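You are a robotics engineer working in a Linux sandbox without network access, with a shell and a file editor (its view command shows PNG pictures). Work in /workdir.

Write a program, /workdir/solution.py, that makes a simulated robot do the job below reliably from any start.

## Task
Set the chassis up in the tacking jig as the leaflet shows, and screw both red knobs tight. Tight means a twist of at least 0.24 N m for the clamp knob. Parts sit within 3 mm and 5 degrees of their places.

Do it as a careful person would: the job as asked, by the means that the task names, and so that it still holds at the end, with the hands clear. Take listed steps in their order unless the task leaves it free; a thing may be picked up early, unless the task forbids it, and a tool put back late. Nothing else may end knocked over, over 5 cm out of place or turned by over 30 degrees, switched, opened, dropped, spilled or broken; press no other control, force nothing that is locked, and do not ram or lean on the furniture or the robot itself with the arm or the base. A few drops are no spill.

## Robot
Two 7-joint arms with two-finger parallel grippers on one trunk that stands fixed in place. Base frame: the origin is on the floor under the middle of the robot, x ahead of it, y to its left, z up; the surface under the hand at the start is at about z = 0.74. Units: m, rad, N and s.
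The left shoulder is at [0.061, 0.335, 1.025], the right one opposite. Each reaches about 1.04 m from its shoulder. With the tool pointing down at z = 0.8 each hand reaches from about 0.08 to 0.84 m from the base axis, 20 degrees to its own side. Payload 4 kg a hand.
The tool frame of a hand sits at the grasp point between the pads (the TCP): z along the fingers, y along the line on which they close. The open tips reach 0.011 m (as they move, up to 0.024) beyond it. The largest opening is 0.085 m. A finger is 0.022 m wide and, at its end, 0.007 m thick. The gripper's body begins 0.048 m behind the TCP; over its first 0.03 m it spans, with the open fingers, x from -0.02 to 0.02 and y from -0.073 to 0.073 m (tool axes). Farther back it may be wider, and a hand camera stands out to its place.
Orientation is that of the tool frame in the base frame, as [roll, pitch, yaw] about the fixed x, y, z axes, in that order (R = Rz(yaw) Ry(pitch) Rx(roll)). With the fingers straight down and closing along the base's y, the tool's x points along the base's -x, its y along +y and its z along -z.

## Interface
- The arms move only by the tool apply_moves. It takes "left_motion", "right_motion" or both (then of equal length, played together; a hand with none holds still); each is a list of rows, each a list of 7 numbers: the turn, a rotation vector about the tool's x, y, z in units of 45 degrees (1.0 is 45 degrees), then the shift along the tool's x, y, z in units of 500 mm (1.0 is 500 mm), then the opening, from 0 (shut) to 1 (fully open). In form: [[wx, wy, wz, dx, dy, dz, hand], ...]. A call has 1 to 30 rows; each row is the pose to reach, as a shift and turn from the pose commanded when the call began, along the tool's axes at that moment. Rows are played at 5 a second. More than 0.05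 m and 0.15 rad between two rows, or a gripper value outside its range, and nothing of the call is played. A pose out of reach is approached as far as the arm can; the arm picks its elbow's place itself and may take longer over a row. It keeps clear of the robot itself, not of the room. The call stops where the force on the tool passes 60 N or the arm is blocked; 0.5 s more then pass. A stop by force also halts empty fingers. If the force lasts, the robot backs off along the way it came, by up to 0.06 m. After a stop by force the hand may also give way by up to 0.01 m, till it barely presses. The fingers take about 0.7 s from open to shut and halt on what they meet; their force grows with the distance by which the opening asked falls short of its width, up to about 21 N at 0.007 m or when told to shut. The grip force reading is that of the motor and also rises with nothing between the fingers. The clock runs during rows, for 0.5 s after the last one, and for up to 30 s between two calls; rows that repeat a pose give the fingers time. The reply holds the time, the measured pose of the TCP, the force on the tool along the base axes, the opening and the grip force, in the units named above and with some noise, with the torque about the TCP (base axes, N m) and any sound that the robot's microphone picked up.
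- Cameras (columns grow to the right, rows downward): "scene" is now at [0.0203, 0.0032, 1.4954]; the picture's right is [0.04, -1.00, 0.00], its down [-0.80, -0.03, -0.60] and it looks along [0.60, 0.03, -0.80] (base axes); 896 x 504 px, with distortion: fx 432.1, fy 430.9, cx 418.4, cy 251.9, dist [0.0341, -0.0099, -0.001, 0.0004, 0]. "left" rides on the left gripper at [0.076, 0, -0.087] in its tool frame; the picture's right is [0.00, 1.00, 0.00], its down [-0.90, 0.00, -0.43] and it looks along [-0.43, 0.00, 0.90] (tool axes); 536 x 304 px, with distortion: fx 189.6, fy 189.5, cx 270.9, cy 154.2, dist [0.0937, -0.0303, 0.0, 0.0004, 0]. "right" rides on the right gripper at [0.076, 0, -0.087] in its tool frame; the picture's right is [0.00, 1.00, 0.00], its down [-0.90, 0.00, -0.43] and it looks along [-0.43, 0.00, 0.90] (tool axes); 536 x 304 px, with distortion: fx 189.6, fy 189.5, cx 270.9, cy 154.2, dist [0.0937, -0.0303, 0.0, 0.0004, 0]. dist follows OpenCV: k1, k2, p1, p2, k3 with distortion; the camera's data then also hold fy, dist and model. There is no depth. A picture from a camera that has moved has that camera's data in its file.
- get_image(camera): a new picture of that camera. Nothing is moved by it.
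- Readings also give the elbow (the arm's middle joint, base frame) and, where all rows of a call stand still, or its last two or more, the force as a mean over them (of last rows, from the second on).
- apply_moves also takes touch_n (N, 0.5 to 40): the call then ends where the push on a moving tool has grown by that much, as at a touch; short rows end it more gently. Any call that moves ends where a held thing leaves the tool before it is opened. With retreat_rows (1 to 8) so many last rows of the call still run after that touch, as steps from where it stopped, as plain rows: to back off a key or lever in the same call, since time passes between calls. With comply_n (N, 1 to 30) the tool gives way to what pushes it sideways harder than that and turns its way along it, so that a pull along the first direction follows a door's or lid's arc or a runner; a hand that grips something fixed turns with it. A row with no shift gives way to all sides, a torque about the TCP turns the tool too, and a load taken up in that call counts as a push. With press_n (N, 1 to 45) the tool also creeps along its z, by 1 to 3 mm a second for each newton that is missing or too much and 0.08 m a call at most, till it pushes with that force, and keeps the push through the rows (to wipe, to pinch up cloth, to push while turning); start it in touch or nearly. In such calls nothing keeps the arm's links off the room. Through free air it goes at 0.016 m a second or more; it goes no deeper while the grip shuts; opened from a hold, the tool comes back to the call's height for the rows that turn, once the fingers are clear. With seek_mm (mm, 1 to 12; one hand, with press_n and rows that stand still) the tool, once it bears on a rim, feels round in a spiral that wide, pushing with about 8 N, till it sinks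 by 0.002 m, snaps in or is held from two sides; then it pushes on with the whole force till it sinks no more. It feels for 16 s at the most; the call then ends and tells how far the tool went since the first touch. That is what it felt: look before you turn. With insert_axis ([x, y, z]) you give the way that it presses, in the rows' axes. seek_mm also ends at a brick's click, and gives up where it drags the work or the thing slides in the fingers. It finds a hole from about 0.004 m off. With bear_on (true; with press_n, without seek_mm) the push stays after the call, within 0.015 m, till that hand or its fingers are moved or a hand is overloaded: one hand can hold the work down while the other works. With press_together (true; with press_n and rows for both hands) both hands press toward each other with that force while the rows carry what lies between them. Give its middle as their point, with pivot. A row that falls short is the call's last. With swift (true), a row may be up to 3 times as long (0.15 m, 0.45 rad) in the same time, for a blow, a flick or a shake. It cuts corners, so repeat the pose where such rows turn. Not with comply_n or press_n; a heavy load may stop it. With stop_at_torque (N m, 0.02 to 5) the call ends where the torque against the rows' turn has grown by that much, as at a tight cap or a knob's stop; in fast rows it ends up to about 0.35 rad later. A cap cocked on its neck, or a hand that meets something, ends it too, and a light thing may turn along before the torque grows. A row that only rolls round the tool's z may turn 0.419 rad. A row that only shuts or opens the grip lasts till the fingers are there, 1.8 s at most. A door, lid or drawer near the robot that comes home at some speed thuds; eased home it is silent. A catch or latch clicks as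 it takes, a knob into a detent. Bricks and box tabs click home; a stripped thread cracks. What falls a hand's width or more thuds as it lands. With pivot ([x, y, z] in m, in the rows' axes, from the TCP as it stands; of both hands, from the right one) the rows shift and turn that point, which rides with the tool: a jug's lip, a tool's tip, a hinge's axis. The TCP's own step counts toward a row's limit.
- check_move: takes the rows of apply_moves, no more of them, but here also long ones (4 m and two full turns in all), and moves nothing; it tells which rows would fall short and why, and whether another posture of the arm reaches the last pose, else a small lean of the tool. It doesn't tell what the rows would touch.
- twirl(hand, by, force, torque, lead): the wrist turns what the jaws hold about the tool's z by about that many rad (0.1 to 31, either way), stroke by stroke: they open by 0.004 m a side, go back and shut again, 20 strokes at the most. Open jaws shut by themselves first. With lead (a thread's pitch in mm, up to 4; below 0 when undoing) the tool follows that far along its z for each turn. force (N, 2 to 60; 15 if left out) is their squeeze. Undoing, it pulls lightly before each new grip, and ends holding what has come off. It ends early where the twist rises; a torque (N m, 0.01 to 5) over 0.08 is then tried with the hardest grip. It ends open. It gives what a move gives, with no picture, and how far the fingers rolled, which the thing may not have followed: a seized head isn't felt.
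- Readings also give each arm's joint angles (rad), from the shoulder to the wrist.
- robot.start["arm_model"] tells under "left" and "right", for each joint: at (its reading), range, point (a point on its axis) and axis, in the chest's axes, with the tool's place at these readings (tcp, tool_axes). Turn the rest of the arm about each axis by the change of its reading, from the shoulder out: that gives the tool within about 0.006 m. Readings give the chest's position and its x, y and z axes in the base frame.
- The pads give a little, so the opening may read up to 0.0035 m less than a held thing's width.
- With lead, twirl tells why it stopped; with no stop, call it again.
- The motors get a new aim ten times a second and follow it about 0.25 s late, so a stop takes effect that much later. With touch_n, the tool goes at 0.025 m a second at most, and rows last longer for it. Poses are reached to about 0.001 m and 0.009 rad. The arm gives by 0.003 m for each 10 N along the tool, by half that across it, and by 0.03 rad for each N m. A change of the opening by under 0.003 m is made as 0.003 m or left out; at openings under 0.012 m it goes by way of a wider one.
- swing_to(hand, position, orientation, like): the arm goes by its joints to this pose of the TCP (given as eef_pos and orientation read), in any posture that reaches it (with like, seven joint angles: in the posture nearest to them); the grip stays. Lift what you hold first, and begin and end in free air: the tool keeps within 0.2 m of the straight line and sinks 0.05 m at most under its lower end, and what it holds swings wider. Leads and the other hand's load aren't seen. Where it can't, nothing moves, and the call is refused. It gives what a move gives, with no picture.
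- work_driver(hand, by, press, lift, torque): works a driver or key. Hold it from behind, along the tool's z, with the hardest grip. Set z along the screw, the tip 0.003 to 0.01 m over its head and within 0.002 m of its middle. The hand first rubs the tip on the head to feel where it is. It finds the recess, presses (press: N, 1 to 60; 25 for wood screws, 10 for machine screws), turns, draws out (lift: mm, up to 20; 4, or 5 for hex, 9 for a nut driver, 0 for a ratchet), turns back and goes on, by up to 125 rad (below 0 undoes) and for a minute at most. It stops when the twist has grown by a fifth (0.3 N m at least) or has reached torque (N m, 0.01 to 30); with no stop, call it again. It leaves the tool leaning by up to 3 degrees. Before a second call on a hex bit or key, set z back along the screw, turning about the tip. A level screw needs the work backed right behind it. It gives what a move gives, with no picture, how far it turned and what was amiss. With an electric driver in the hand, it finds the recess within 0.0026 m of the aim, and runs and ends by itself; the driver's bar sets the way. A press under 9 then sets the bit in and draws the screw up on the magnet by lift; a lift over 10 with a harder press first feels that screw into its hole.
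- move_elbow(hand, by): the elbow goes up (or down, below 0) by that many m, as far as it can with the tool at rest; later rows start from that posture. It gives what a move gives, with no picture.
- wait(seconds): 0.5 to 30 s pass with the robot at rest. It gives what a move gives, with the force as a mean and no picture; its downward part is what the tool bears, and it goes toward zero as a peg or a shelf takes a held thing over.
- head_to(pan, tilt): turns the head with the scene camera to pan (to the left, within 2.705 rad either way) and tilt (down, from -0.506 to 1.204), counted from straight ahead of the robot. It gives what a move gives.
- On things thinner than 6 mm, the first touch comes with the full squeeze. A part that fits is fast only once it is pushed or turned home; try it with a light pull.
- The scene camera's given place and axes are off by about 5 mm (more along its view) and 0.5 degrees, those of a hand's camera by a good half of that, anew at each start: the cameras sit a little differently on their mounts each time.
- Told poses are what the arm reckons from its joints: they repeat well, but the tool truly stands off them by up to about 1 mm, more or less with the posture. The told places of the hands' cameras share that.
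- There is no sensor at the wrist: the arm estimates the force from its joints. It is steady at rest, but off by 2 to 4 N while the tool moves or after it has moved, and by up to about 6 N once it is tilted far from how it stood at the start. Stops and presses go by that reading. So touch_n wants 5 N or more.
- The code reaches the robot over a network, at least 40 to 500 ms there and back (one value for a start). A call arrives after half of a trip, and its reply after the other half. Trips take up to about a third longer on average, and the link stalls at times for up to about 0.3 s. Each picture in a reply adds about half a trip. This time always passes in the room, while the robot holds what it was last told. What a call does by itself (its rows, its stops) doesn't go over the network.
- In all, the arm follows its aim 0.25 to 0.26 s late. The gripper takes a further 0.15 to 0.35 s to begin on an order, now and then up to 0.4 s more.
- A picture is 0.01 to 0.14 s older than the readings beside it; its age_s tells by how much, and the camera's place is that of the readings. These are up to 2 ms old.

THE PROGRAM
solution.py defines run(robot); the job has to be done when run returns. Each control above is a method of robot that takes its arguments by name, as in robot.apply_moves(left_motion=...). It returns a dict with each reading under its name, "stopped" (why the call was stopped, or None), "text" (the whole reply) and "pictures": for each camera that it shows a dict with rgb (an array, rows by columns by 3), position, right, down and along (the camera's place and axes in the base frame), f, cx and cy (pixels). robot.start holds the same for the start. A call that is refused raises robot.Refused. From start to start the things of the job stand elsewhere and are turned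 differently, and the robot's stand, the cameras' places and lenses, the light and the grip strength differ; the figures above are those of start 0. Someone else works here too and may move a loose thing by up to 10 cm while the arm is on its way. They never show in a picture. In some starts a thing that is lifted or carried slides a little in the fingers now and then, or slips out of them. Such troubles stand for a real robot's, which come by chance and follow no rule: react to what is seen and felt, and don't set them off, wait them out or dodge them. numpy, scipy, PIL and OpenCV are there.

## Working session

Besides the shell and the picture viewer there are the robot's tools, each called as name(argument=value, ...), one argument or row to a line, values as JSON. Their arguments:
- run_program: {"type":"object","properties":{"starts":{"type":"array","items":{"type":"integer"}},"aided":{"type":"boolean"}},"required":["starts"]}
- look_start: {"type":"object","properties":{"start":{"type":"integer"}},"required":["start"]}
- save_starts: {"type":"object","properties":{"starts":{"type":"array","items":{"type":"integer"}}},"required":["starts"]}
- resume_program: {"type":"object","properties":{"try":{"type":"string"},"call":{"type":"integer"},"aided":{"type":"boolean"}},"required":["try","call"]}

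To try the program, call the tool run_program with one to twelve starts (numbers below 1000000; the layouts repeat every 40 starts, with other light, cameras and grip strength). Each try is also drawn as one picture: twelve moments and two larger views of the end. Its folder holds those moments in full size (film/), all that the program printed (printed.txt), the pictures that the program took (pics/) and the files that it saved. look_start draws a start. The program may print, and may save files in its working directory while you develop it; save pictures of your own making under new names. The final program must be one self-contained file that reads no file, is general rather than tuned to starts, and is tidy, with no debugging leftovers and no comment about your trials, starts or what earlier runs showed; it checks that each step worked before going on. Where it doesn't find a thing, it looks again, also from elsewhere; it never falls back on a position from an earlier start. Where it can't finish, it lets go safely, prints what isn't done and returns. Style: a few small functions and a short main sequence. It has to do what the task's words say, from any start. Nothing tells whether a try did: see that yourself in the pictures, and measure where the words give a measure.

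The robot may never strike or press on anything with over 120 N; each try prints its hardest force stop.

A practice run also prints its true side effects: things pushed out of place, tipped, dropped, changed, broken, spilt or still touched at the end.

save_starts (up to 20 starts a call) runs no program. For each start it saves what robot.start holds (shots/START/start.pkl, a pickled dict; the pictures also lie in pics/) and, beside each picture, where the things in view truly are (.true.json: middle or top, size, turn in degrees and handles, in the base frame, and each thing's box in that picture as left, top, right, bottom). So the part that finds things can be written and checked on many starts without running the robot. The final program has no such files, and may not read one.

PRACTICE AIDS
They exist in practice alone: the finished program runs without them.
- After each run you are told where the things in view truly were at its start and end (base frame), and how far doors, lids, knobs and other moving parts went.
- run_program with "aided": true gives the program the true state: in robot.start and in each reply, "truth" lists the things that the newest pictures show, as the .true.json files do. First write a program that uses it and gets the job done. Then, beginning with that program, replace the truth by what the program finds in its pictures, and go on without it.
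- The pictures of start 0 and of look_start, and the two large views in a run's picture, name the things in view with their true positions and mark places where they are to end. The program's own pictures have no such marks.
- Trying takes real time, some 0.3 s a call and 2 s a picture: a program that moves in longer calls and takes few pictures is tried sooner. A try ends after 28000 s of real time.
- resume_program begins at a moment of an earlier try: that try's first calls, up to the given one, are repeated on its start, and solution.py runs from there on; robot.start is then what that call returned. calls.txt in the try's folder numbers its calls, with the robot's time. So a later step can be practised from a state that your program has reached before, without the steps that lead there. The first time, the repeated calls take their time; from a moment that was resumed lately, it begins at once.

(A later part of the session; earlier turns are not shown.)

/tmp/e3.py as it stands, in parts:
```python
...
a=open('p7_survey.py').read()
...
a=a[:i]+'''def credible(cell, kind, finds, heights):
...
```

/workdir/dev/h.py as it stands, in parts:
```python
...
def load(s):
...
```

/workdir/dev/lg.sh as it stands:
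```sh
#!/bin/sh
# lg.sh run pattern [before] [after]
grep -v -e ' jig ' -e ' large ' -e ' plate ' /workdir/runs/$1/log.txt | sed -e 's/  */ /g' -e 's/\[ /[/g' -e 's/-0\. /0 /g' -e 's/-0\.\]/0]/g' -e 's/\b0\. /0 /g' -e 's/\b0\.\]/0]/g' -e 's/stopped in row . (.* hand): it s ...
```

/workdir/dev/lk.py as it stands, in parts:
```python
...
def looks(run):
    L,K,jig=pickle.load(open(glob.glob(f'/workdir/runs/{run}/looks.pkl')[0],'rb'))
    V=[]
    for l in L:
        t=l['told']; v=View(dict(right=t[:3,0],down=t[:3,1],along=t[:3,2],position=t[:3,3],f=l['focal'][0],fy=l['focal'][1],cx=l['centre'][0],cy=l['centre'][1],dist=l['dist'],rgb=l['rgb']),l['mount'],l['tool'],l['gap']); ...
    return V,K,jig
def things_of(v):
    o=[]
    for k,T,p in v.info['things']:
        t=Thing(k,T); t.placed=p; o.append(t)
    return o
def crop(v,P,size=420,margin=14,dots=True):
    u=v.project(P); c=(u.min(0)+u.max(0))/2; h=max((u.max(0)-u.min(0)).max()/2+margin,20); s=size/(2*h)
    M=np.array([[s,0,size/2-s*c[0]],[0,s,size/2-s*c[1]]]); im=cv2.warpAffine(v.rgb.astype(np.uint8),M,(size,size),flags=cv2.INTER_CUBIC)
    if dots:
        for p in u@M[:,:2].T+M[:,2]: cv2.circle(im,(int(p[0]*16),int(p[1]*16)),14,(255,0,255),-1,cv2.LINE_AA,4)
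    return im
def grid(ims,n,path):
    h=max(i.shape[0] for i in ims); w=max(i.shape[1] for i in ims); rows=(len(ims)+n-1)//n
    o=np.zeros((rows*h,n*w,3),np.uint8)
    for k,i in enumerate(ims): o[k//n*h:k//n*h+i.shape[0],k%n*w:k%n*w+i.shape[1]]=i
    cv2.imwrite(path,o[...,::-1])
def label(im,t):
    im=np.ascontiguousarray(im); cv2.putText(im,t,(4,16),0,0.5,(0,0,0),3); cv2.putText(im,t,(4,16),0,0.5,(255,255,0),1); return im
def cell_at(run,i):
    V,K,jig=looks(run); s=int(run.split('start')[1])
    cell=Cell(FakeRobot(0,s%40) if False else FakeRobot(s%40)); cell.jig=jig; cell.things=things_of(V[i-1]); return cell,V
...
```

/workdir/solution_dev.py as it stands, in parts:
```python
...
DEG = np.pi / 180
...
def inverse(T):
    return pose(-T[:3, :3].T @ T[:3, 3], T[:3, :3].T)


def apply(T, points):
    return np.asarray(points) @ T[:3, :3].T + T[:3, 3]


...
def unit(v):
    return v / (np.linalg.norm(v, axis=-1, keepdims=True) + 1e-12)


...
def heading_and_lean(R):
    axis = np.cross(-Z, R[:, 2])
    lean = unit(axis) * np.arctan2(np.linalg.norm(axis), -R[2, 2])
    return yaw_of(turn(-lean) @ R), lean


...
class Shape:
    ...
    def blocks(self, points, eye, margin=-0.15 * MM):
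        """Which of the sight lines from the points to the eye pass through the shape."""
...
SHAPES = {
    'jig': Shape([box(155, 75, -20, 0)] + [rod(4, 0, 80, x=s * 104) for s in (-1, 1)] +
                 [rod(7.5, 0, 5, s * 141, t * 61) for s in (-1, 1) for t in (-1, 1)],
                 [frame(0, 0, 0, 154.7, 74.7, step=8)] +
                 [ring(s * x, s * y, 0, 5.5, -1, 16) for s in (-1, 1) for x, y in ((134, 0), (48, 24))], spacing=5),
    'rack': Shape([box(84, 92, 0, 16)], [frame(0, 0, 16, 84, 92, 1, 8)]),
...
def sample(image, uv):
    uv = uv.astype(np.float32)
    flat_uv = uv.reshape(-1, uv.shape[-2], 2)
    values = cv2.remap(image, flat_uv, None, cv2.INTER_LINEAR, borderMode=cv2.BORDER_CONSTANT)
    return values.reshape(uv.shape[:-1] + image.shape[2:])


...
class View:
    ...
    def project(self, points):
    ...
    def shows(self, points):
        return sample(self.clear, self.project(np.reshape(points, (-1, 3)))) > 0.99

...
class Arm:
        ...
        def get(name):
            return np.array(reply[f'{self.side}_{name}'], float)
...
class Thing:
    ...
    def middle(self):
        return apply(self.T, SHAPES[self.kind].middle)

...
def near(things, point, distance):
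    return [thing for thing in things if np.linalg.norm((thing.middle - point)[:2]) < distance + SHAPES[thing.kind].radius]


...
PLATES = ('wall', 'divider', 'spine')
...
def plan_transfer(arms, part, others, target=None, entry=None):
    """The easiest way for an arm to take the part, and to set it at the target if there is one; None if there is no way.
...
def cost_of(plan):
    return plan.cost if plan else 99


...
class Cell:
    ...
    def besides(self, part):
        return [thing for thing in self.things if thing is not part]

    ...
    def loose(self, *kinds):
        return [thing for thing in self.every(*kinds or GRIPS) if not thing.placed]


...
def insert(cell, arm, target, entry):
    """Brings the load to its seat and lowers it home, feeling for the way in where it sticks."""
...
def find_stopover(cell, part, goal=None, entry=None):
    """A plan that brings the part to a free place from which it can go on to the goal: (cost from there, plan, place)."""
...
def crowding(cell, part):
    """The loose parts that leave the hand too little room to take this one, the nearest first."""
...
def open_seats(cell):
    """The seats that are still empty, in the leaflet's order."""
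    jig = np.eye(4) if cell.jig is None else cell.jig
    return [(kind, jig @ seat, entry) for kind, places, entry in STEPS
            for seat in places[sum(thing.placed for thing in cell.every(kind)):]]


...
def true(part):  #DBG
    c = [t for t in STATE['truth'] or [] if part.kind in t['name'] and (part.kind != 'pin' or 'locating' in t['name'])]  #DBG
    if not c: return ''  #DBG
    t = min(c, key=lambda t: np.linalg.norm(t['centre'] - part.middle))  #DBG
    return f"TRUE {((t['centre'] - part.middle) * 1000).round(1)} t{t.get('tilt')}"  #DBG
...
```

run_program(
  starts=[0],
  aided=true,
)

```text
start 0: the program ran to its end; ended at 156 s after 91 calls; force stops 0; side effects: none; picture: runs/017_start0/film.png
truly, at the start (base frame, m): chassis channel middle [0.443, 0.077, 0.76], turned -54.0 degrees; spine plate middle [0.707, 0.312, 0.767], turned -115.0 degrees; vented end wall middle [0.655, 0.399, 0.767], turned -25.0 degrees; arched divider middle [0.623, 0.33, 0.767], turned -25.0 degrees; arched divider middle [0.607, 0.295, 0.767], turned -25.0 degrees; vented end wall middle [0.639, 0.365, 0.767], turned -25.0 degrees; copper backing bar middle [0.479, -0.293, 0.746], turned 93.0 degrees; locating pin middle [0.603, -0.289, 0.762], turned 177.0 degrees; weld boss middle [0.587, 0.103, 0.768], turned -177.0 degrees; heel post middle [0.561, -0.276, 0.775], turned 84.0 degrees; clamp strap middle [0.514, -0.208, 0.745], turned -122.0 degrees; thick washer middle [0.664, -0.264, 0.768], turned -96.0 degrees; copper backing bar middle [0.909, -0.309, 0.746], turned -176.0 degrees; locating pin middle [0.527, -0.386, 0.762], turned -28.0 degrees; weld boss middle [0.587, 0.034, 0.768], turned -148.0 degrees; heel post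 middle [0.787, -0.031, 0.775], turned -7.0 degrees
truly, at the end (base frame, m): chassis channel middle [0.443, 0.077, 0.76], turned -54.0 degrees; spine plate middle [0.707, 0.312, 0.767], turned -115.0 degrees; vented end wall middle [0.655, 0.399, 0.767], turned -25.0 degrees; arched divider middle [0.623, 0.33, 0.767], turned -25.0 degrees; arched divider middle [0.607, 0.295, 0.767], turned -25.0 degrees; vented end wall middle [0.639, 0.365, 0.767], turned -25.0 degrees; copper backing bar middle [0.479, -0.293, 0.746], turned 93.0 degrees; locating pin middle [0.603, -0.289, 0.762], turned 177.0 degrees; weld boss middle [0.587, 0.103, 0.768], turned -177.0 degrees; heel post middle [0.561, -0.276, 0.775], turned 84.0 degrees; clamp strap middle [0.514, -0.208, 0.745], turned -122.0 degrees; copper backing bar middle [0.909, -0.309, 0.746], turned -176.0 degrees; locating pin middle [0.527, -0.386, 0.762], turned -28.0 degrees; weld boss middle [0.587, 0.034, 0.768], turned -148.0 degrees; heel post middle [0.787, -0.031, 0.775], turned -7.0 degrees; clamp strap middle [0.402, -0.179, 0.745], turned 62.0 degrees
-0.45  0.83  0.09] None right joints allow a turn about the tool's z of: [3.491, -4.538]
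R 0.05 0.08 [-0.4  -0.42 -0.28] [-0.1 -3.2  0. ] [-0.59  0.6  -1.02  2.   -0.45  0.59  0.08] None right joints allow a turn about the tool's z of: [3.665, -4.538]
R 0.05 0.04 [ 0.   -0.41 -0.49] [-1.  -4.4 -0.2] [-0.48  0.67 -0.98  2.02 -0.45  0.47  0.07] None right joints allow a turn about the tool's z of: [3.665, -4.538]
R 0.05 0.02 [-0.2   0.05 -0.05] [-1.1 -4.6  0.8] [-0.42  0.7  -0.97  2.03 -0.45  0.41  0.07] None right joints allow a turn about the tool's z of: [3.665, -4.538]
R 0.05 0 [ 0.1   0.11 -0.71] [ 1.2 -4.1  0.1] [-0.37  0.74 -0.95  2.03 -0.45  0.35  0.07] None right joints allow a turn about the tool's z of: [3.84, -4.538]
L [ 0.1   0.69 -0.11] [-0.44  0.92 -1.12  1.88  0.15  0.43 -0.46] None
R 0.04 0.15 [ 0.1   0.97 -0.37] [-2.1 -4.2 -1.4] [-0.77  0.51 -1.06  1.92 -0.46  0.84  0.09] None right joints allow a turn about the tool's z of: [3.491, -4.538]
R 0.04 0.08 [-0.4  -0.42 -0.38] [-2.4 -5.  -0.1] [-0.58  0.6  -1.    1.99 -0.46  0.61  0.08] None right joints allow a turn about the tool's z of: [3.665, -4.538]
R 0.04 0.04 [-0.4   0.09 -0.49] [ 0.5 -3.7  0.5] [-0.47  0.67 -0.97  2.   -0.46  0.48  0.08] None right joints allow a turn about the tool's z of: [3.665, -4.538]
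R 0.04 0.02 [-0.2  -0.35 -0.15] [-0.3 -4.5  0.9] [-0.41  0.7  -0.95  2.01 -0.46  0.42  0.08] None right joints allow a turn about the tool's z of: [3.665, -4.538]
R 0.04 0 [ 0.1  -0.09 -0.61] [ 0.4 -4.  -0.9] [-0.36  0.74 -0.94  2.01 -0.46  0.36  0.08] None right joints allow a turn about the tool's z of: [3.665, -4.538]
L [0.8  0.29 0.09] [-0.44  0.91 -1.12  1.9   0.15  0.41 -0.46] None
R 0.03 0.15 [ 0.    0.27 -0.17] [ 0.4 -3.5 -0.3] [-0.76  0.52 -1.06  1.9  -0.44  0.84  0.08] None right joints allow a turn about the tool's z of: [3.491, -4.538]
R 0.03 0.08 [-0.6  -0.22 -0.28] [ 0.  -4.3 -0.2] [-0.57  0.61 -1.    1.97 -0.44  0.61  0.07] None right joints allow a turn about the tool's z of: [3.665, -4.538]
R 0.03 0.04 [-0.3  -0.11 -0.89] [-0.7 -4.3  1.1] [-0.47  0.68 -0.97  1.99 -0.44  0.49  0.07] None right joints allow a turn about the tool's z of: [3.665, -4.538]
R 0.03 0.02 [-0.6  -0.25  0.05] [-1.1 -5.   0. ] [-0.41  0.71 -0.95  2.   -0.44  0.43  0.06] None right joints allow a turn about the tool's z of: [3.665, -4.538]
R 0.03 0 [-0.4  -0.19  0.49] [-0.3 -5.2  1.1] [-0.36  0.75 -0.94  2.   -0.44  0.37  0.06] None right joints allow a turn about the tool's z of: [3.665, -4.538]
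```

```bash
cd /workdir; head -60 runs/017_start0/printed.txt | sed -e 's/  */ /g' -e 's/ None//' | cut -c1-150; ls runs/017_start0/pics
```

```text
go cmd [620. 120. 920.] meas [619.4 119.7 919.5] err [-0.6 -0.3 -0.5] [-0.09 -0.06 -0. ] [ 0.8 -0.5 0.8]
step cmd [620. 120. 920.] meas [619.3 119.9 919.7] err [-0.7 -0.1 -0.3] [-0.09 -0.06 -0. ] [ 0.8 -0.4 0.8]
step cmd [620.25 119.75 920. ] meas [620.3 120.1 919.6] err [ 0.05 0.35 -0.4 ] [-0.09 -0.06 -0. ] [-1.7 -0.8 0.7]
step cmd [620.5 119.5 920. ] meas [620.3 120.1 919.7] err [-0.2 0.6 -0.3] [-0.09 -0.06 -0. ] [-1.8 -0.8 0.7]
step cmd [620.75 119.25 920. ] meas [620.3 118.8 919.8] err [-0.45 -0.45 -0.2 ] [-0.09 -0.06 -0. ] [-1.1 0.6 0.6]
step cmd [621. 119. 920.] meas [620.3 118.9 919.7] err [-0.7 -0.1 -0.3] [-0.09 -0.06 -0. ] [-1.2 0.6 0.7]
step cmd [621.25 118.75 920. ] meas [621.2 118.7 919.8] err [-0.05 -0.05 -0.2 ] [-0.09 -0.06 -0. ] [-2.2 -0.8 0.3]
step cmd [621.5 118.5 920. ] meas [621.4 117.8 919.9] err [-0.1 -0.7 -0.1] [-0.09 -0.06 -0. ] [-1.1 0.1 -0.4]
step cmd [621.75 118.25 920. ] meas [621.4 117.9 919.7] err [-0.35 -0.35 -0.3 ] [-0.09 -0.06 -0. ] [-1.1 0.1 -0.4]
step cmd [622. 118. 920.] meas [621.4 117.9 919.8] err [-0.6 -0.1 -0.2] [-0.09 -0.06 -0. ] [-1.1 0.1 -0.3]
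step cmd [622.25 117.75 920. ] meas [622.4 117. 920.3] err [ 0.15 -0.75 0.3 ] [-0.09 -0.06 -0. ] [-0.6 1. -1.1]
yaw cmd [620. 120. 920.] meas [620.4 119.5 920.2] err [ 0.4 -0.5 0.2] [-0.21 -0.06 -0. ] [ 0. -1.4 0.2]
yaw cmd [620. 120. 920.] meas [620.3 119.4 920. ] err [ 0.3 -0.6 0. ] [-0.09 -0.06 0.15] [ 0. -1.4 0.2]
yaw cmd [620. 120. 920.] meas [620.3 119.4 920. ] err [ 0.3 -0.6 0. ] [-0.09 -0.06 0.3 ] [ 0. -1.4 0.2]
yaw cmd [620. 120. 920.] meas [620.3 119.4 920. ] err [ 0.3 -0.6 0. ] [-0.09 -0.11 -0.07] [ 0.4 -1.1 -0.9]
yaw cmd [620. 120. 920.] meas [620.3 119.4 920. ] err [ 0.3 -0.6 0. ] [-0.09 -0.11 0.08] [ 0.5 -1.1 -0.9]
yaw cmd [620. 120. 920.] meas [620.3 119.4 920. ] err [ 0.3 -0.6 0. ] [-0.09 -0.11 0.23] [ 0.5 -1.2 -1. ]
yaw cmd [620. 120. 920.] meas [620.3 119.5 920.1] err [ 0.3 -0.5 0.1] [-0.09 -0.11 -0.07] [-0.3 -1.7 0.3]
yaw cmd [620. 120. 920.] meas [620.3 119.4 920. ] err [ 0.3 -0.6 0. ] [-0.09 -0.11 0.08] [-0.2 -1.6 0.3]
far cmd [633.82 152.86 920.99] meas [633.6 152.7 920.5] err [-0.22 -0.16 -0.49] [-0.06 -0.12 0.08] [-0.5 -1.2 -0.2]
 again cmd [633.82 152.86 920.99] meas [633.6 152.7 920.8] err [-0.22 -0.16 -0.19] [-0.06 -0.12 0.08] [-0.6 -1.1 -0.3]
 down cmd [633.82 152.86 908.99] meas [633.9 152.3 909.1] err [ 0.08 -0.56 0.11] [-0.06 -0.12 0.19] [-0.4 -0.8 1.3]
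 down cmd [633.82 152.86 880.99] meas [633.5 152.7 880.8] err [-0.32 -0.16 -0.19] [-0.06 -0.12 0.08] [0.1 0. 1.3]
 again cmd [633.82 152.86 880.99] meas [633.5 152.6 881.3] err [-0.32 -0.26 0.31] [-0.06 -0.12 0.08] [0.1 0. 1.3]
far cmd [643.24 134.58 920.88] meas [643. 134.2 920.9] err [-0.24 -0.38 0.02] [ 0.04 -0.05 -0.17] [ 0. -0.4 -2.2]
 again cmd [643.24 134.58 920.88] meas [643. 134.2 920.7] err [-0.24 -0.38 -0.18] [ 0.04 0.07 -0.17] [ 0. -0.3 -2.3]
 down cmd [643.24 134.58 908.88] meas [642.9 134.1 908.4] err [-0.34 -0.48 -0.48] [ 0.04 0.07 -0.17] [-1. -1.9 0.6]
 down cmd [643.24 134.58 880.88] meas [643. 134.2 880.7] err [-0.24 -0.38 -0.18] [ 0.09 0.07 -0.16] [-0.6 -2.5 1.7]
 again cmd [643.24 134.58 880.88] meas [643.1 134.1 881.2] err [-0.14 -0.48 0.32] [ 0.04 -0.05 -0.17] [-0.6 -2.5 1.6]
far cmd [600.72 143.95 920.12] meas [600.6 143.7 920.3] err [-0.12 -0.25 0.18] [-0.11 -0.09 -0.11] [ 2.7 -0.4 -2.6]
 again cmd [600.72 143.95 920.12] meas [600.7 143.6 920.1] err [-0.02 -0.35 -0.02] [-0.11 -0.09 -0.11] [ 2.7 -0.4 -2.6]
 down cmd [600.72 143.95 908.12] meas [600.3 143.1 908. ] err [-0.42 -0.85 -0.12] [-0.11 -0.09 -0.11] [-0.4 -0.9 1.3]
 down cmd [600.72 143.95 880.12] meas [600.2 143.8 879.3] err [-0.52 -0.15 -0.82] [-0.05 -0.1 -0.11] [-0.7 -1.8 2.4]
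 again cmd [600.72 143.95 880.12] meas [600.5 143.7 879.8] err [-0.22 -0.25 -0.32] [-0.11 -0.09 -0.11] [-0.7 -1.9 2.4]
far cmd [608.98 171.76 923.02] meas [609.2 171.3 923.3] err [ 0.22 -0.46 0.28] [-0.06 0.22 0.26] [-0.5 -1.5 -1.2]
 again cmd [608.98 171.76 923.02] meas [609.2 171.3 923.4] err [ 0.22 -0.46 0.38] [-0.06 0.22 0.26] [-0.5 -1.5 -1.3]
 down cmd [608.98 171.76 911.02] meas [609.3 171. 910.5] err [ 0.32 -0.76 -0.52] [-0.06 0.22 0.26] [ 1.5 -1.6 1. ]
 down cmd [608.98 171.76 883.02] meas [608.8 171.5 882.7] err [-0.18 -0.26 -0.32] [-0.06 0.22 0.26] [ 0.1 -0.3 0.7]
 again cmd [608.98 171.76 883.02] meas [608.9 171.5 883.2] err [-0.08 -0.26 0.18] [-0.06 0.22 0.26] [ 0. -0.3 0.7]
far cmd [628.55 128.69 926.35] meas [628.5 128.2 926. ] err [-0.05 -0.49 -0.35] [-0.02 -0.2 -0.03] [-1.3 -0.5 -0.7]
 again cmd [628.55 128.69 926.35] meas [628.5 128.2 926. ] err [-0.05 -0.49 -0.35] [-0.02 -0.2 -0.03] [-1.3 -0.5 -0.7]
 down cmd [628.55 128.69 914.35] meas [628.5 128.9 914. ] err [-0.05 0.21 -0.35] [ 0.06 -0.11 -0.03] [ 2.1 -1.5 -0.3]
 down cmd [628.55 128.69 886.35] meas [628.8 128.4 886. ] err [ 0.25 -0.29 -0.35] [-0.02 -0.2 -0.03] [ 0. -0.2 -0.2]
 again cmd [628.55 128.69 886.35] meas [628.7 128.2 886.1] err [ 0.15 -0.49 -0.25] [-0.02 -0.2 -0.03] [-0.1 -0.1 0. ]
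far cmd [646.52 99.44 915.06] meas [646.5 99. 915.5] err [-0.02 -0.44 0.44] [-0.12 -0.21 -0.01] [ 0.6 0.1 -0.8]
 again cmd [646.52 99.44 915.06] meas [646.4 99.1 915.2] err [-0.12 -0.34 0.14] [-0.19 -0.11 -0.07] [ 0.6 0.1 -0.9]
 down cmd [646.52 99.44 903.06] meas [646.6 99.1 902.6] err [ 0.08 -0.34 -0.46] [-0.19 -0.11 -0.07] [-0.2 -0.9 0.7]
 down cmd [646.52 99.44 875.06] meas [646.8 99.4 874.8] err [ 0.28 -0.04 -0.26] [-0.19 -0.11 0.04] [-0.2 0.4 2.2]
 again cmd [646.52 99.44 875.06] meas [646.8 99.3 875.1] err [ 0.28 -0.14 0.04] [-0.19 -0.11 -0.07] [-0.2 0.4 2.3]
far cmd [617.12 82.21 919.71] meas [617.3 81.5 919.7] err [ 0.18 -0.71 -0.01] [-0.01 0.09 -0.05] [ 0.5 -0.2 0.3]
 again cmd [617.12 82.21 919.71] meas [617.2 81.6 919.6] err [ 0.08 -0.61 -0.11] [-0.01 0.09 -0.05] [ 0.6 -0.2 0.3]
 down cmd [617.12 82.21 907.71] meas [617.1 81.7 907.9] err [-0.02 -0.51 0.19] [-0.01 0.09 -0.05] [ 0.4 -1.4 1.2]
 down cmd [617.12 82.21 879.71] meas [617.1 81.7 879.9] err [-0.02 -0.51 0.19] [ 0.11 0.22 -0.04] [ 0.3 -0.9 1.7]
 again cmd [617.12 82.21 879.71] meas [617.1 81.7 880. ] err [-0.02 -0.51 0.29] [-0.01 0.09 -0.05] [ 0.3 -0.9 1.7]
far cmd [655.65 132.83 917.55] meas [655.4 132.6 917. ] err [-0.25 -0.23 -0.55] [-0.12 0.13 -0.29] [ 0.7 0. -0.1]
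 again cmd [655.65 132.83 917.55] meas [655.4 132.7 917.5] err [-0.25 -0.13 -0.05] [-0.14 0.06 -0.28] [ 0.6 -0.1 -0.1]
 down cmd [655.65 132.83 905.55] meas [655.3 132.2 905.6] err [-0.35 -0.63 0.05] [-0.12 0.13 -0.29] [-0.2 -0.2 2. ]
 down cmd [655.65 132.83 877.55] meas [655.8 132.5 877.3] err [ 0.15 -0.33 -0.25] [-0.12 0.13 -0.29] [0.5 1.2 0.7]
 again cmd [655.65 132.83 877.55] meas [655.9 132.3 877.6] err [ 0.25 -0.53 0.05] [-0.12 0.13 -0.29] [0.5 1.2 0.7]
L [-0.3 -0.91 0.29] [-0.43 0.92 -1.12 1.87 0.15 0.43 -0.46]
000_left.json
000_left.png
000_right.json
000_right.png
000_scene.json
000_scene.png
087_right.json
087_right.png
088_left.json
088_left.png
089_scene.json
089_scene.png
098_right.json
098_right.png
099_left.json
099_left.png
100_scene.json
100_scene.png
109_right.json
109_right.png
110_left.json
110_left.png
111_scene.json
111_scene.png
```

```bash
cd /workdir/dev; cat > /tmp/z.py <<'E'
import sys; sys.path.insert(0,'/workdir/dev')
from lk import *
V,K,jig=looks('016_start0')
for t in V[239].info['truth'][:4]: print(t)
S=pickle.load(open('/workdir/runs/006_start0/shots.pkl','rb'))
ims=[cv2.resize(p['rgb'][40:230,130:410],None,fx=2.6,fy=2.6,interpolation=cv2.INTER_CUBIC) for p in S[0] if p['tag']=='plate']
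ims+=[cv2.resize(V[i-1].rgb.astype(np.uint8)[40:230,130:410],None,fx=2.6,fy=2.6,interpolation=cv2.INTER_CUBIC) for i in (239,240)]
V,K,jig=looks('016_start10')
ims+=[cv2.resize(V[i-1].rgb.astype(np.uint8)[40:230,130:410],None,fx=2.6,fy=2.6,interpolation=cv2.INTER_CUBIC) for i in (156,157)]
grid(ims,2,'/workdir/v/a.png')
E
python /tmp/z.py
```

```text
{'name': 'chassis channel', 'centre': [0.62, 0.051, 0.788], 'size': [0.16, 0.1, 0.04], 'yaw': -90.0, 'tilt': 0, 'foot_top_z': [0.768, 0.808]}
{'name': 'spine plate', 'centre': [0.707, 0.313, 0.767], 'size': [0.156, 0.002, 0.038], 'yaw': -115.0, 'tilt': 0, 'foot_top_z': [0.748, 0.786]}
{'name': 'vented end wall', 'centre': [0.652, 0.38, 0.759], 'size': [0.108, 0.002, 0.038], 'yaw': -25.0, 'tilt': 90, 'foot_top_z': [0.758, 0.76]}
{'name': 'arched divider', 'centre': [0.623, 0.33, 0.767], 'size': [0.108, 0.002, 0.038], 'yaw': -25.0, 'tilt': 0, 'foot_top_z': [0.748, 0.786]}
```

View /workdir/v/a.png

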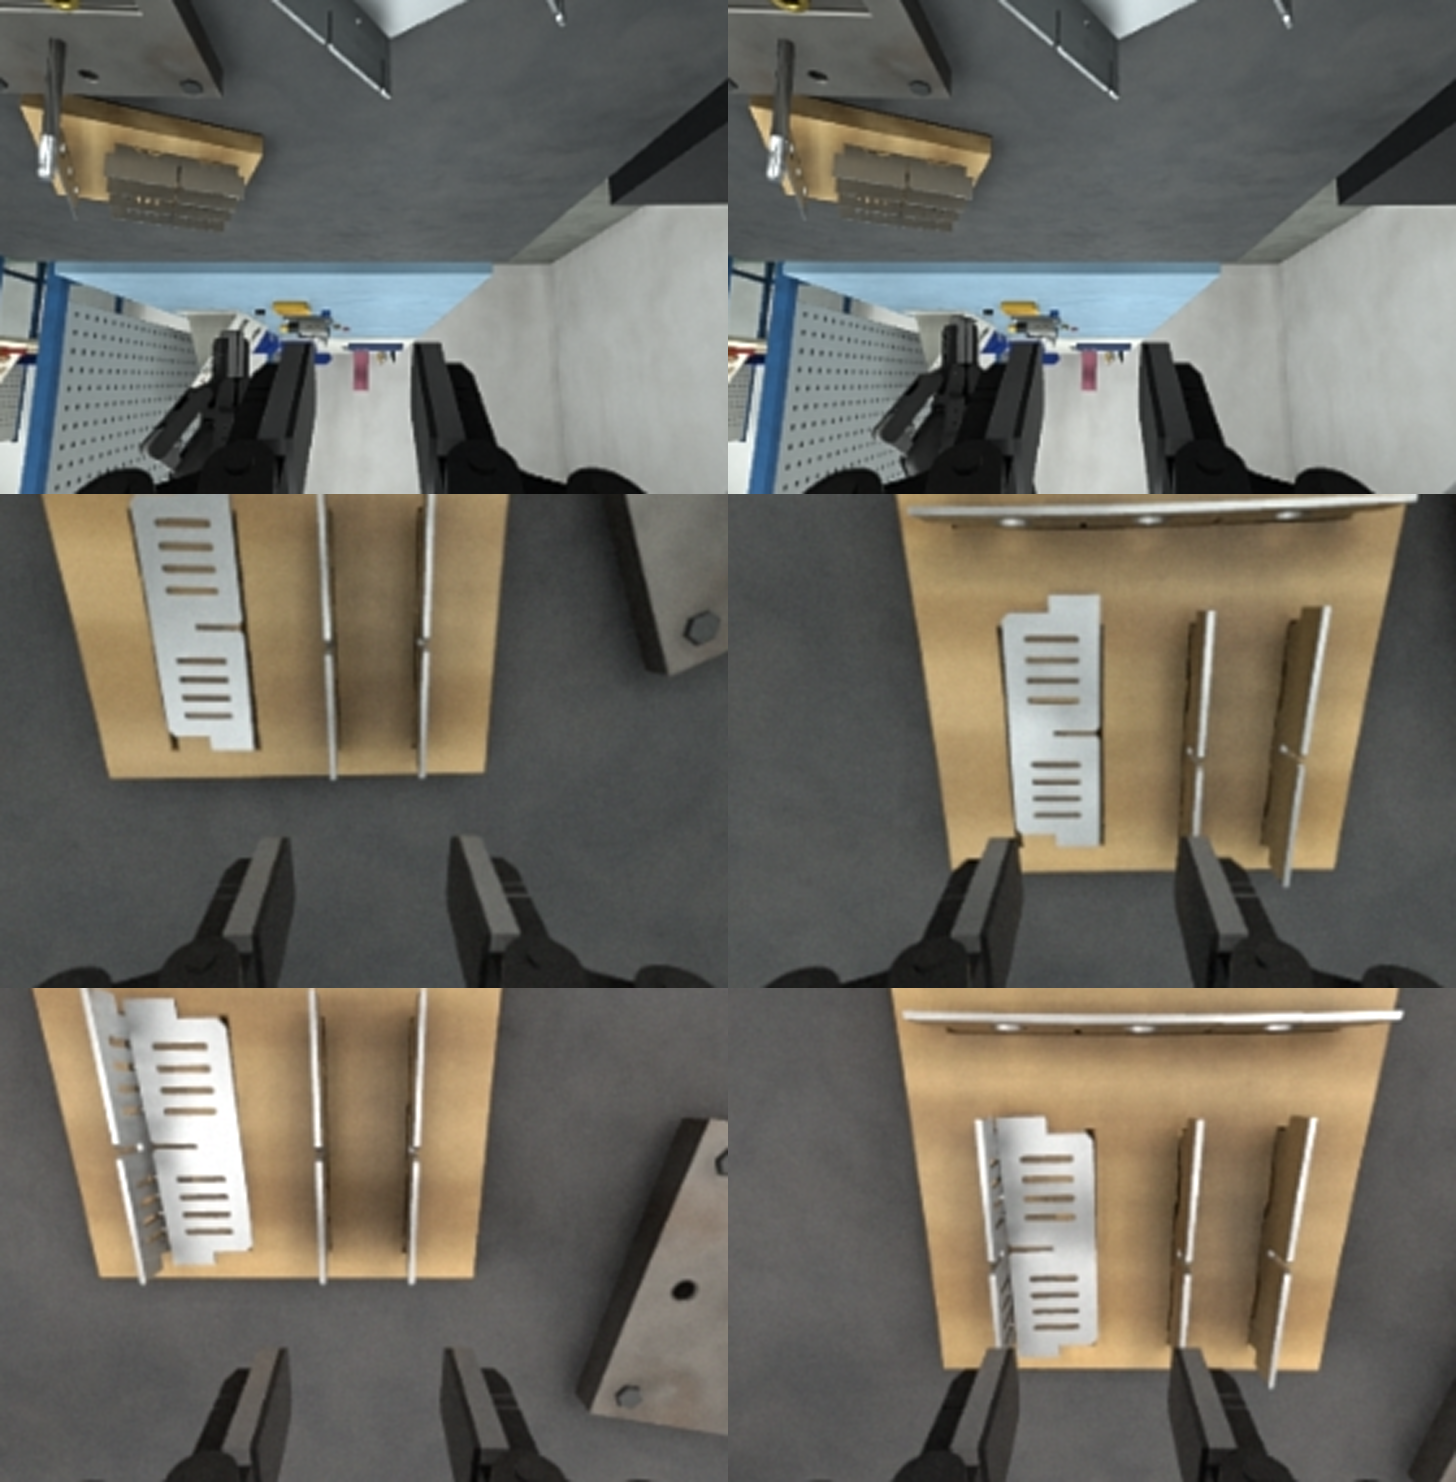

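```bash
cd /workdir/dev; grep -h -o '"name": "sheet holder"[^}]*' ../shots/0/pics/*.true.json | head -1; python - <<'E'
import json,glob
for f in glob.glob('/workdir/shots/0/pics/*scene*.true.json'):
    d=json.load(open(f)); d=d['things'] if isinstance(d,dict) else d
    for t in d: print(t['name'],t.get('size'),t.get('foot_top_z'))
E
cat > /tmp/z.py <<'E'
import sys; sys.path.insert(0,'/workdir/dev')
from lk import *
def face(v,T,hw,res=0.0002):
    a=np.arange(-hw,hw,res); b=np.arange(0.046,-0.008,-res); A,B=np.meshgrid(a,b)
    im=sample(v.rgb,v.project(apply(T,np.dstack([A,0*A,B])))).astype(np.uint8)
    for k in range(-9,10):
        x=int(round((k*.01+hw)/res))
        if 0<=x<im.shape[1]: im[::8,x]=(255,0,0) if k==0 else (0,255,255)
    for k in range(5): im[int(round((0.046-k*.01)/res)),::8]=(0,255,255)
    return im
ims=[]
for run in ('016_start9','013_start1','013_start4'):
  V,K,jig=looks(run)
  for kind in PLATES:
    c=[]
    for v in V:
        for t in things_of(v):
            if t.kind==kind and not v.info['load']:
                d=v.eye-t.middle; q=abs(unit(d)@t.T[:3,1])/np.linalg.norm(d)
                P=apply(t.T,np.array([[x,0,z] for x in(-.05,0,.05) for z in (.012,.036)]))
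                if v.shows(P).all() and sum(SHAPES[o.kind].blocks(apply(inverse(o.T),P),apply(inverse(o.T),v.eye)).sum() for o in things_of(v) if np.abs(o.T-t.T).max()>1e-6)<=1: c.append((q,v,t))
    q,v,t=max(c,key=lambda c:c[0]); ims.append(label(face(v,t.T,.085),f'{kind} {q:.1f}'))
grid(ims[:8],2,'/workdir/v/a.png')
E
python /tmp/z.py
```

```text
chassis channel [0.16, 0.1, 0.04] [0.74, 0.78]
spine plate [0.156, 0.002, 0.038] [0.748, 0.786]
vented end wall [0.108, 0.002, 0.038] [0.748, 0.786]
arched divider [0.108, 0.002, 0.038] [0.748, 0.786]
arched divider [0.108, 0.002, 0.038] [0.748, 0.786]
vented end wall [0.108, 0.002, 0.038] [0.748, 0.786]
copper backing bar [0.016, 0.11, 0.012] [0.74, 0.752]
locating pin [0.016, 0.016, 0.044] [0.74, 0.784]
weld boss [0.016, 0.016, 0.016] [0.76, 0.776]
heel post [0.018, 0.018, 0.069] [0.74, 0.809]
clamp strap [0.082, 0.025, 0.01] [0.74, 0.75]
thick washer [0.023, 0.023, 0.004] [0.766, 0.77]
copper backing bar [0.016, 0.11, 0.012] [0.74, 0.752]
locating pin [0.016, 0.016, 0.044] [0.74, 0.784]
weld boss [0.016, 0.016, 0.016] [0.76, 0.776]
heel post [0.018, 0.018, 0.069] [0.74, 0.809]
```

View /workdir/v/a.png

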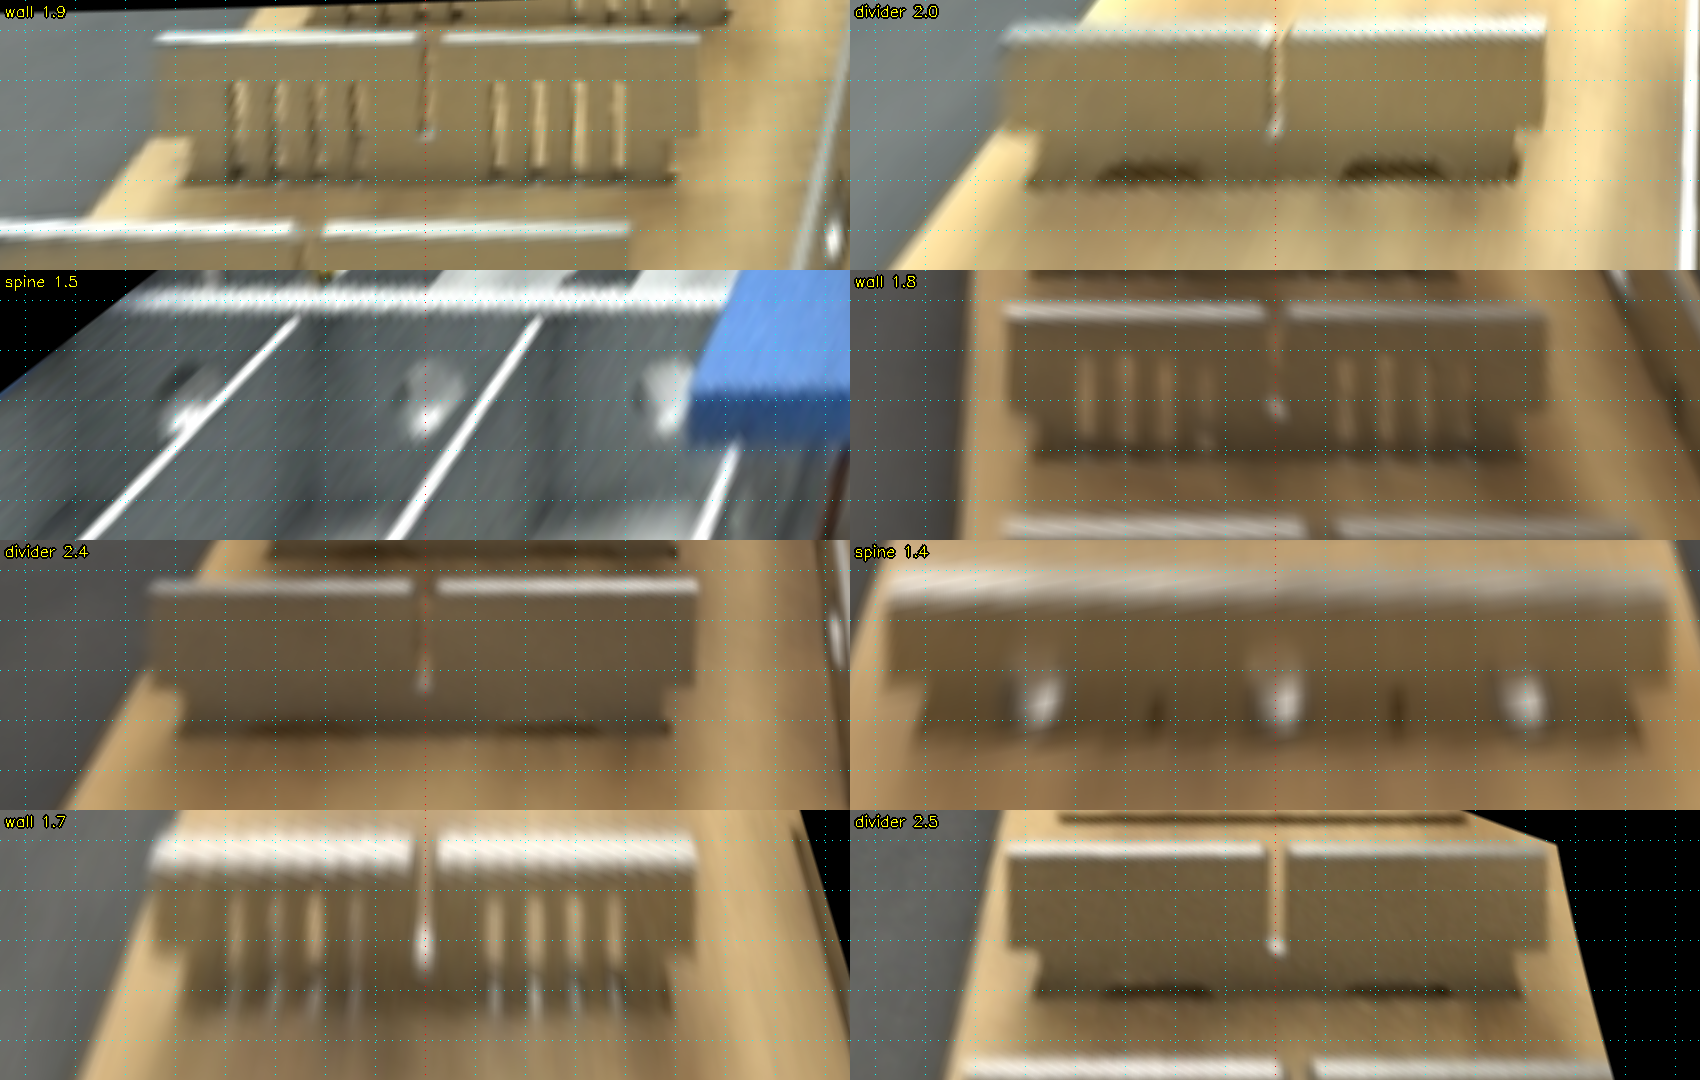

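```bash
cd /workdir/dev; cat > /tmp/z.py <<'E'
import sys; sys.path.insert(0,'/workdir/dev')
from dbg import *
V,K,jig=looks('016_start2')
for i in (103,104,105): print(i,V[i-1].info['side'],V[i-1].tool[:3,3],np.array(heading_and_lean(V[i-1].tool[:3,:3])[1])/DEG, heading_and_lean(V[i-1].tool[:3,:3])[0]/DEG)
print([(t.kind,t.middle.round(3)) for t in things_of(V[104])])
p=np.array([0.567,-0.127,0.748]); ims=[]
for i in range(79,106):
    v=V[i-1]
    if v.shows(p)[0] and np.linalg.norm(v.eye-p)<0.33: ims.append(label(crop(v,p+np.array([[-.03,-.03,0],[.03,.03,0]]),300,4,False),f'{i} {np.linalg.norm(v.eye-p):.2f}'))
grid(ims,5,'/workdir/v/a.png')
cell,V=cell_at('016_start7',101)
b=min(cell.loose('boss'),key=lambda t:abs(t.middle[0]-.49)); print(b.middle,b.T[:3,2]); goal=open_seats(cell)[0][1]
print(cost_of(plan_transfer(cell.arms,b,cell.besides(b))),cost_of(plan_transfer(cell.arms,b,cell.besides(b),goal,0.022)),[ (t.kind,t.middle.round(3)) for t in near(cell.besides(b),b.middle,0.1)])
s=find_stopover(cell,b,goal,0.022); print(s and (s[0],s[1].cost)); print([t.kind for t in crowding(cell,b)])
E
python /tmp/z.py; tail -3 ../runs/016_start2/calls.txt; W=200 ./lg.sh 016_start2 '^\[10[0-5]\]'
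```

```text
103 right [ 0.65  -0.115  0.891] [  3.826 -10.832   0.   ] 20.28780151275279
104 left [0.446 0.144 0.884] [ -4.024 -10.52    0.   ] -19.06484536896795
105 left [0.504 0.182 0.873] [ -4.01  -10.559   0.   ] -19.06043722659251
[('jig', array([ 0.67, -0.  ,  0.8 ])), ('bar', array([0.67 , 0.072, 0.762])), ('bar', array([ 0.67 , -0.072,  0.762])), ('leaflet', array([0.872, 0.042, 0.872])), ('bin', array([ 0.968, -0.567,  0.785])), ('rack', array([0.688, 0.317, 0.748])), ('block', array([ 0.775, -0.3  ,  0.753])), ('channel', array([0.443, 0.139, 0.76 ])), ('wall', array([0.651, 0.366, 0.767])), ('wall', array([0.662, 0.329, 0.767])), ('divider', array([0.673, 0.293, 0.767])), ('divider', array([0.684, 0.257, 0.767])), ('spine', array([0.748, 0.335, 0.767])), ('strap', array([ 0.638, -0.416,  0.745])), ('strap', array([ 0.627, -0.273,  0.745])), ('knob', array([ 0.483, -0.196,  0.75 ])), ('knob', array([ 0.87 , -0.315,  0.75 ])), ('boss', array([ 0.561, -0.303,  0.748])), ('boss', array([ 0.681, -0.245,  0.748])), ('post', array([ 0.822, -0.158,  0.774])), ('post', array([ 0.826, -0.084,  0.749]))]
[ 0.49  -0.258  0.748] [-0. -0.  1.]
0.10690327925622026 0.11036329277728739 [('jig', array([ 0.62 , -0.049,  0.799])), ('block', array([ 0.657, -0.359,  0.753])), ('strap', array([ 0.435, -0.239,  0.745])), ('knob', array([ 0.453, -0.153,  0.75 ])), ('boss', array([ 0.411, -0.327,  0.748]))]
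(np.float64(0.10310040055576579), np.float64(0.10723116629091892))
[]
498 1187.4 s apply_moves
499 1189.2 s apply_moves
500 1191.5 s apply_moves
[105] close pin 0.71 [0.81 -0.44 0.76] 0; 0.35 [0.57 -0.13 0.75] 90;
[105] small washer 0.66 [0.75 -0.38 0.77] 0; 0.65 [0.75 -0.33 0.77] 0; 0.42 [0.56 -0.13 0.74] 0;
[105] TROUBLE no free way for the arm 671.5 655.1
```

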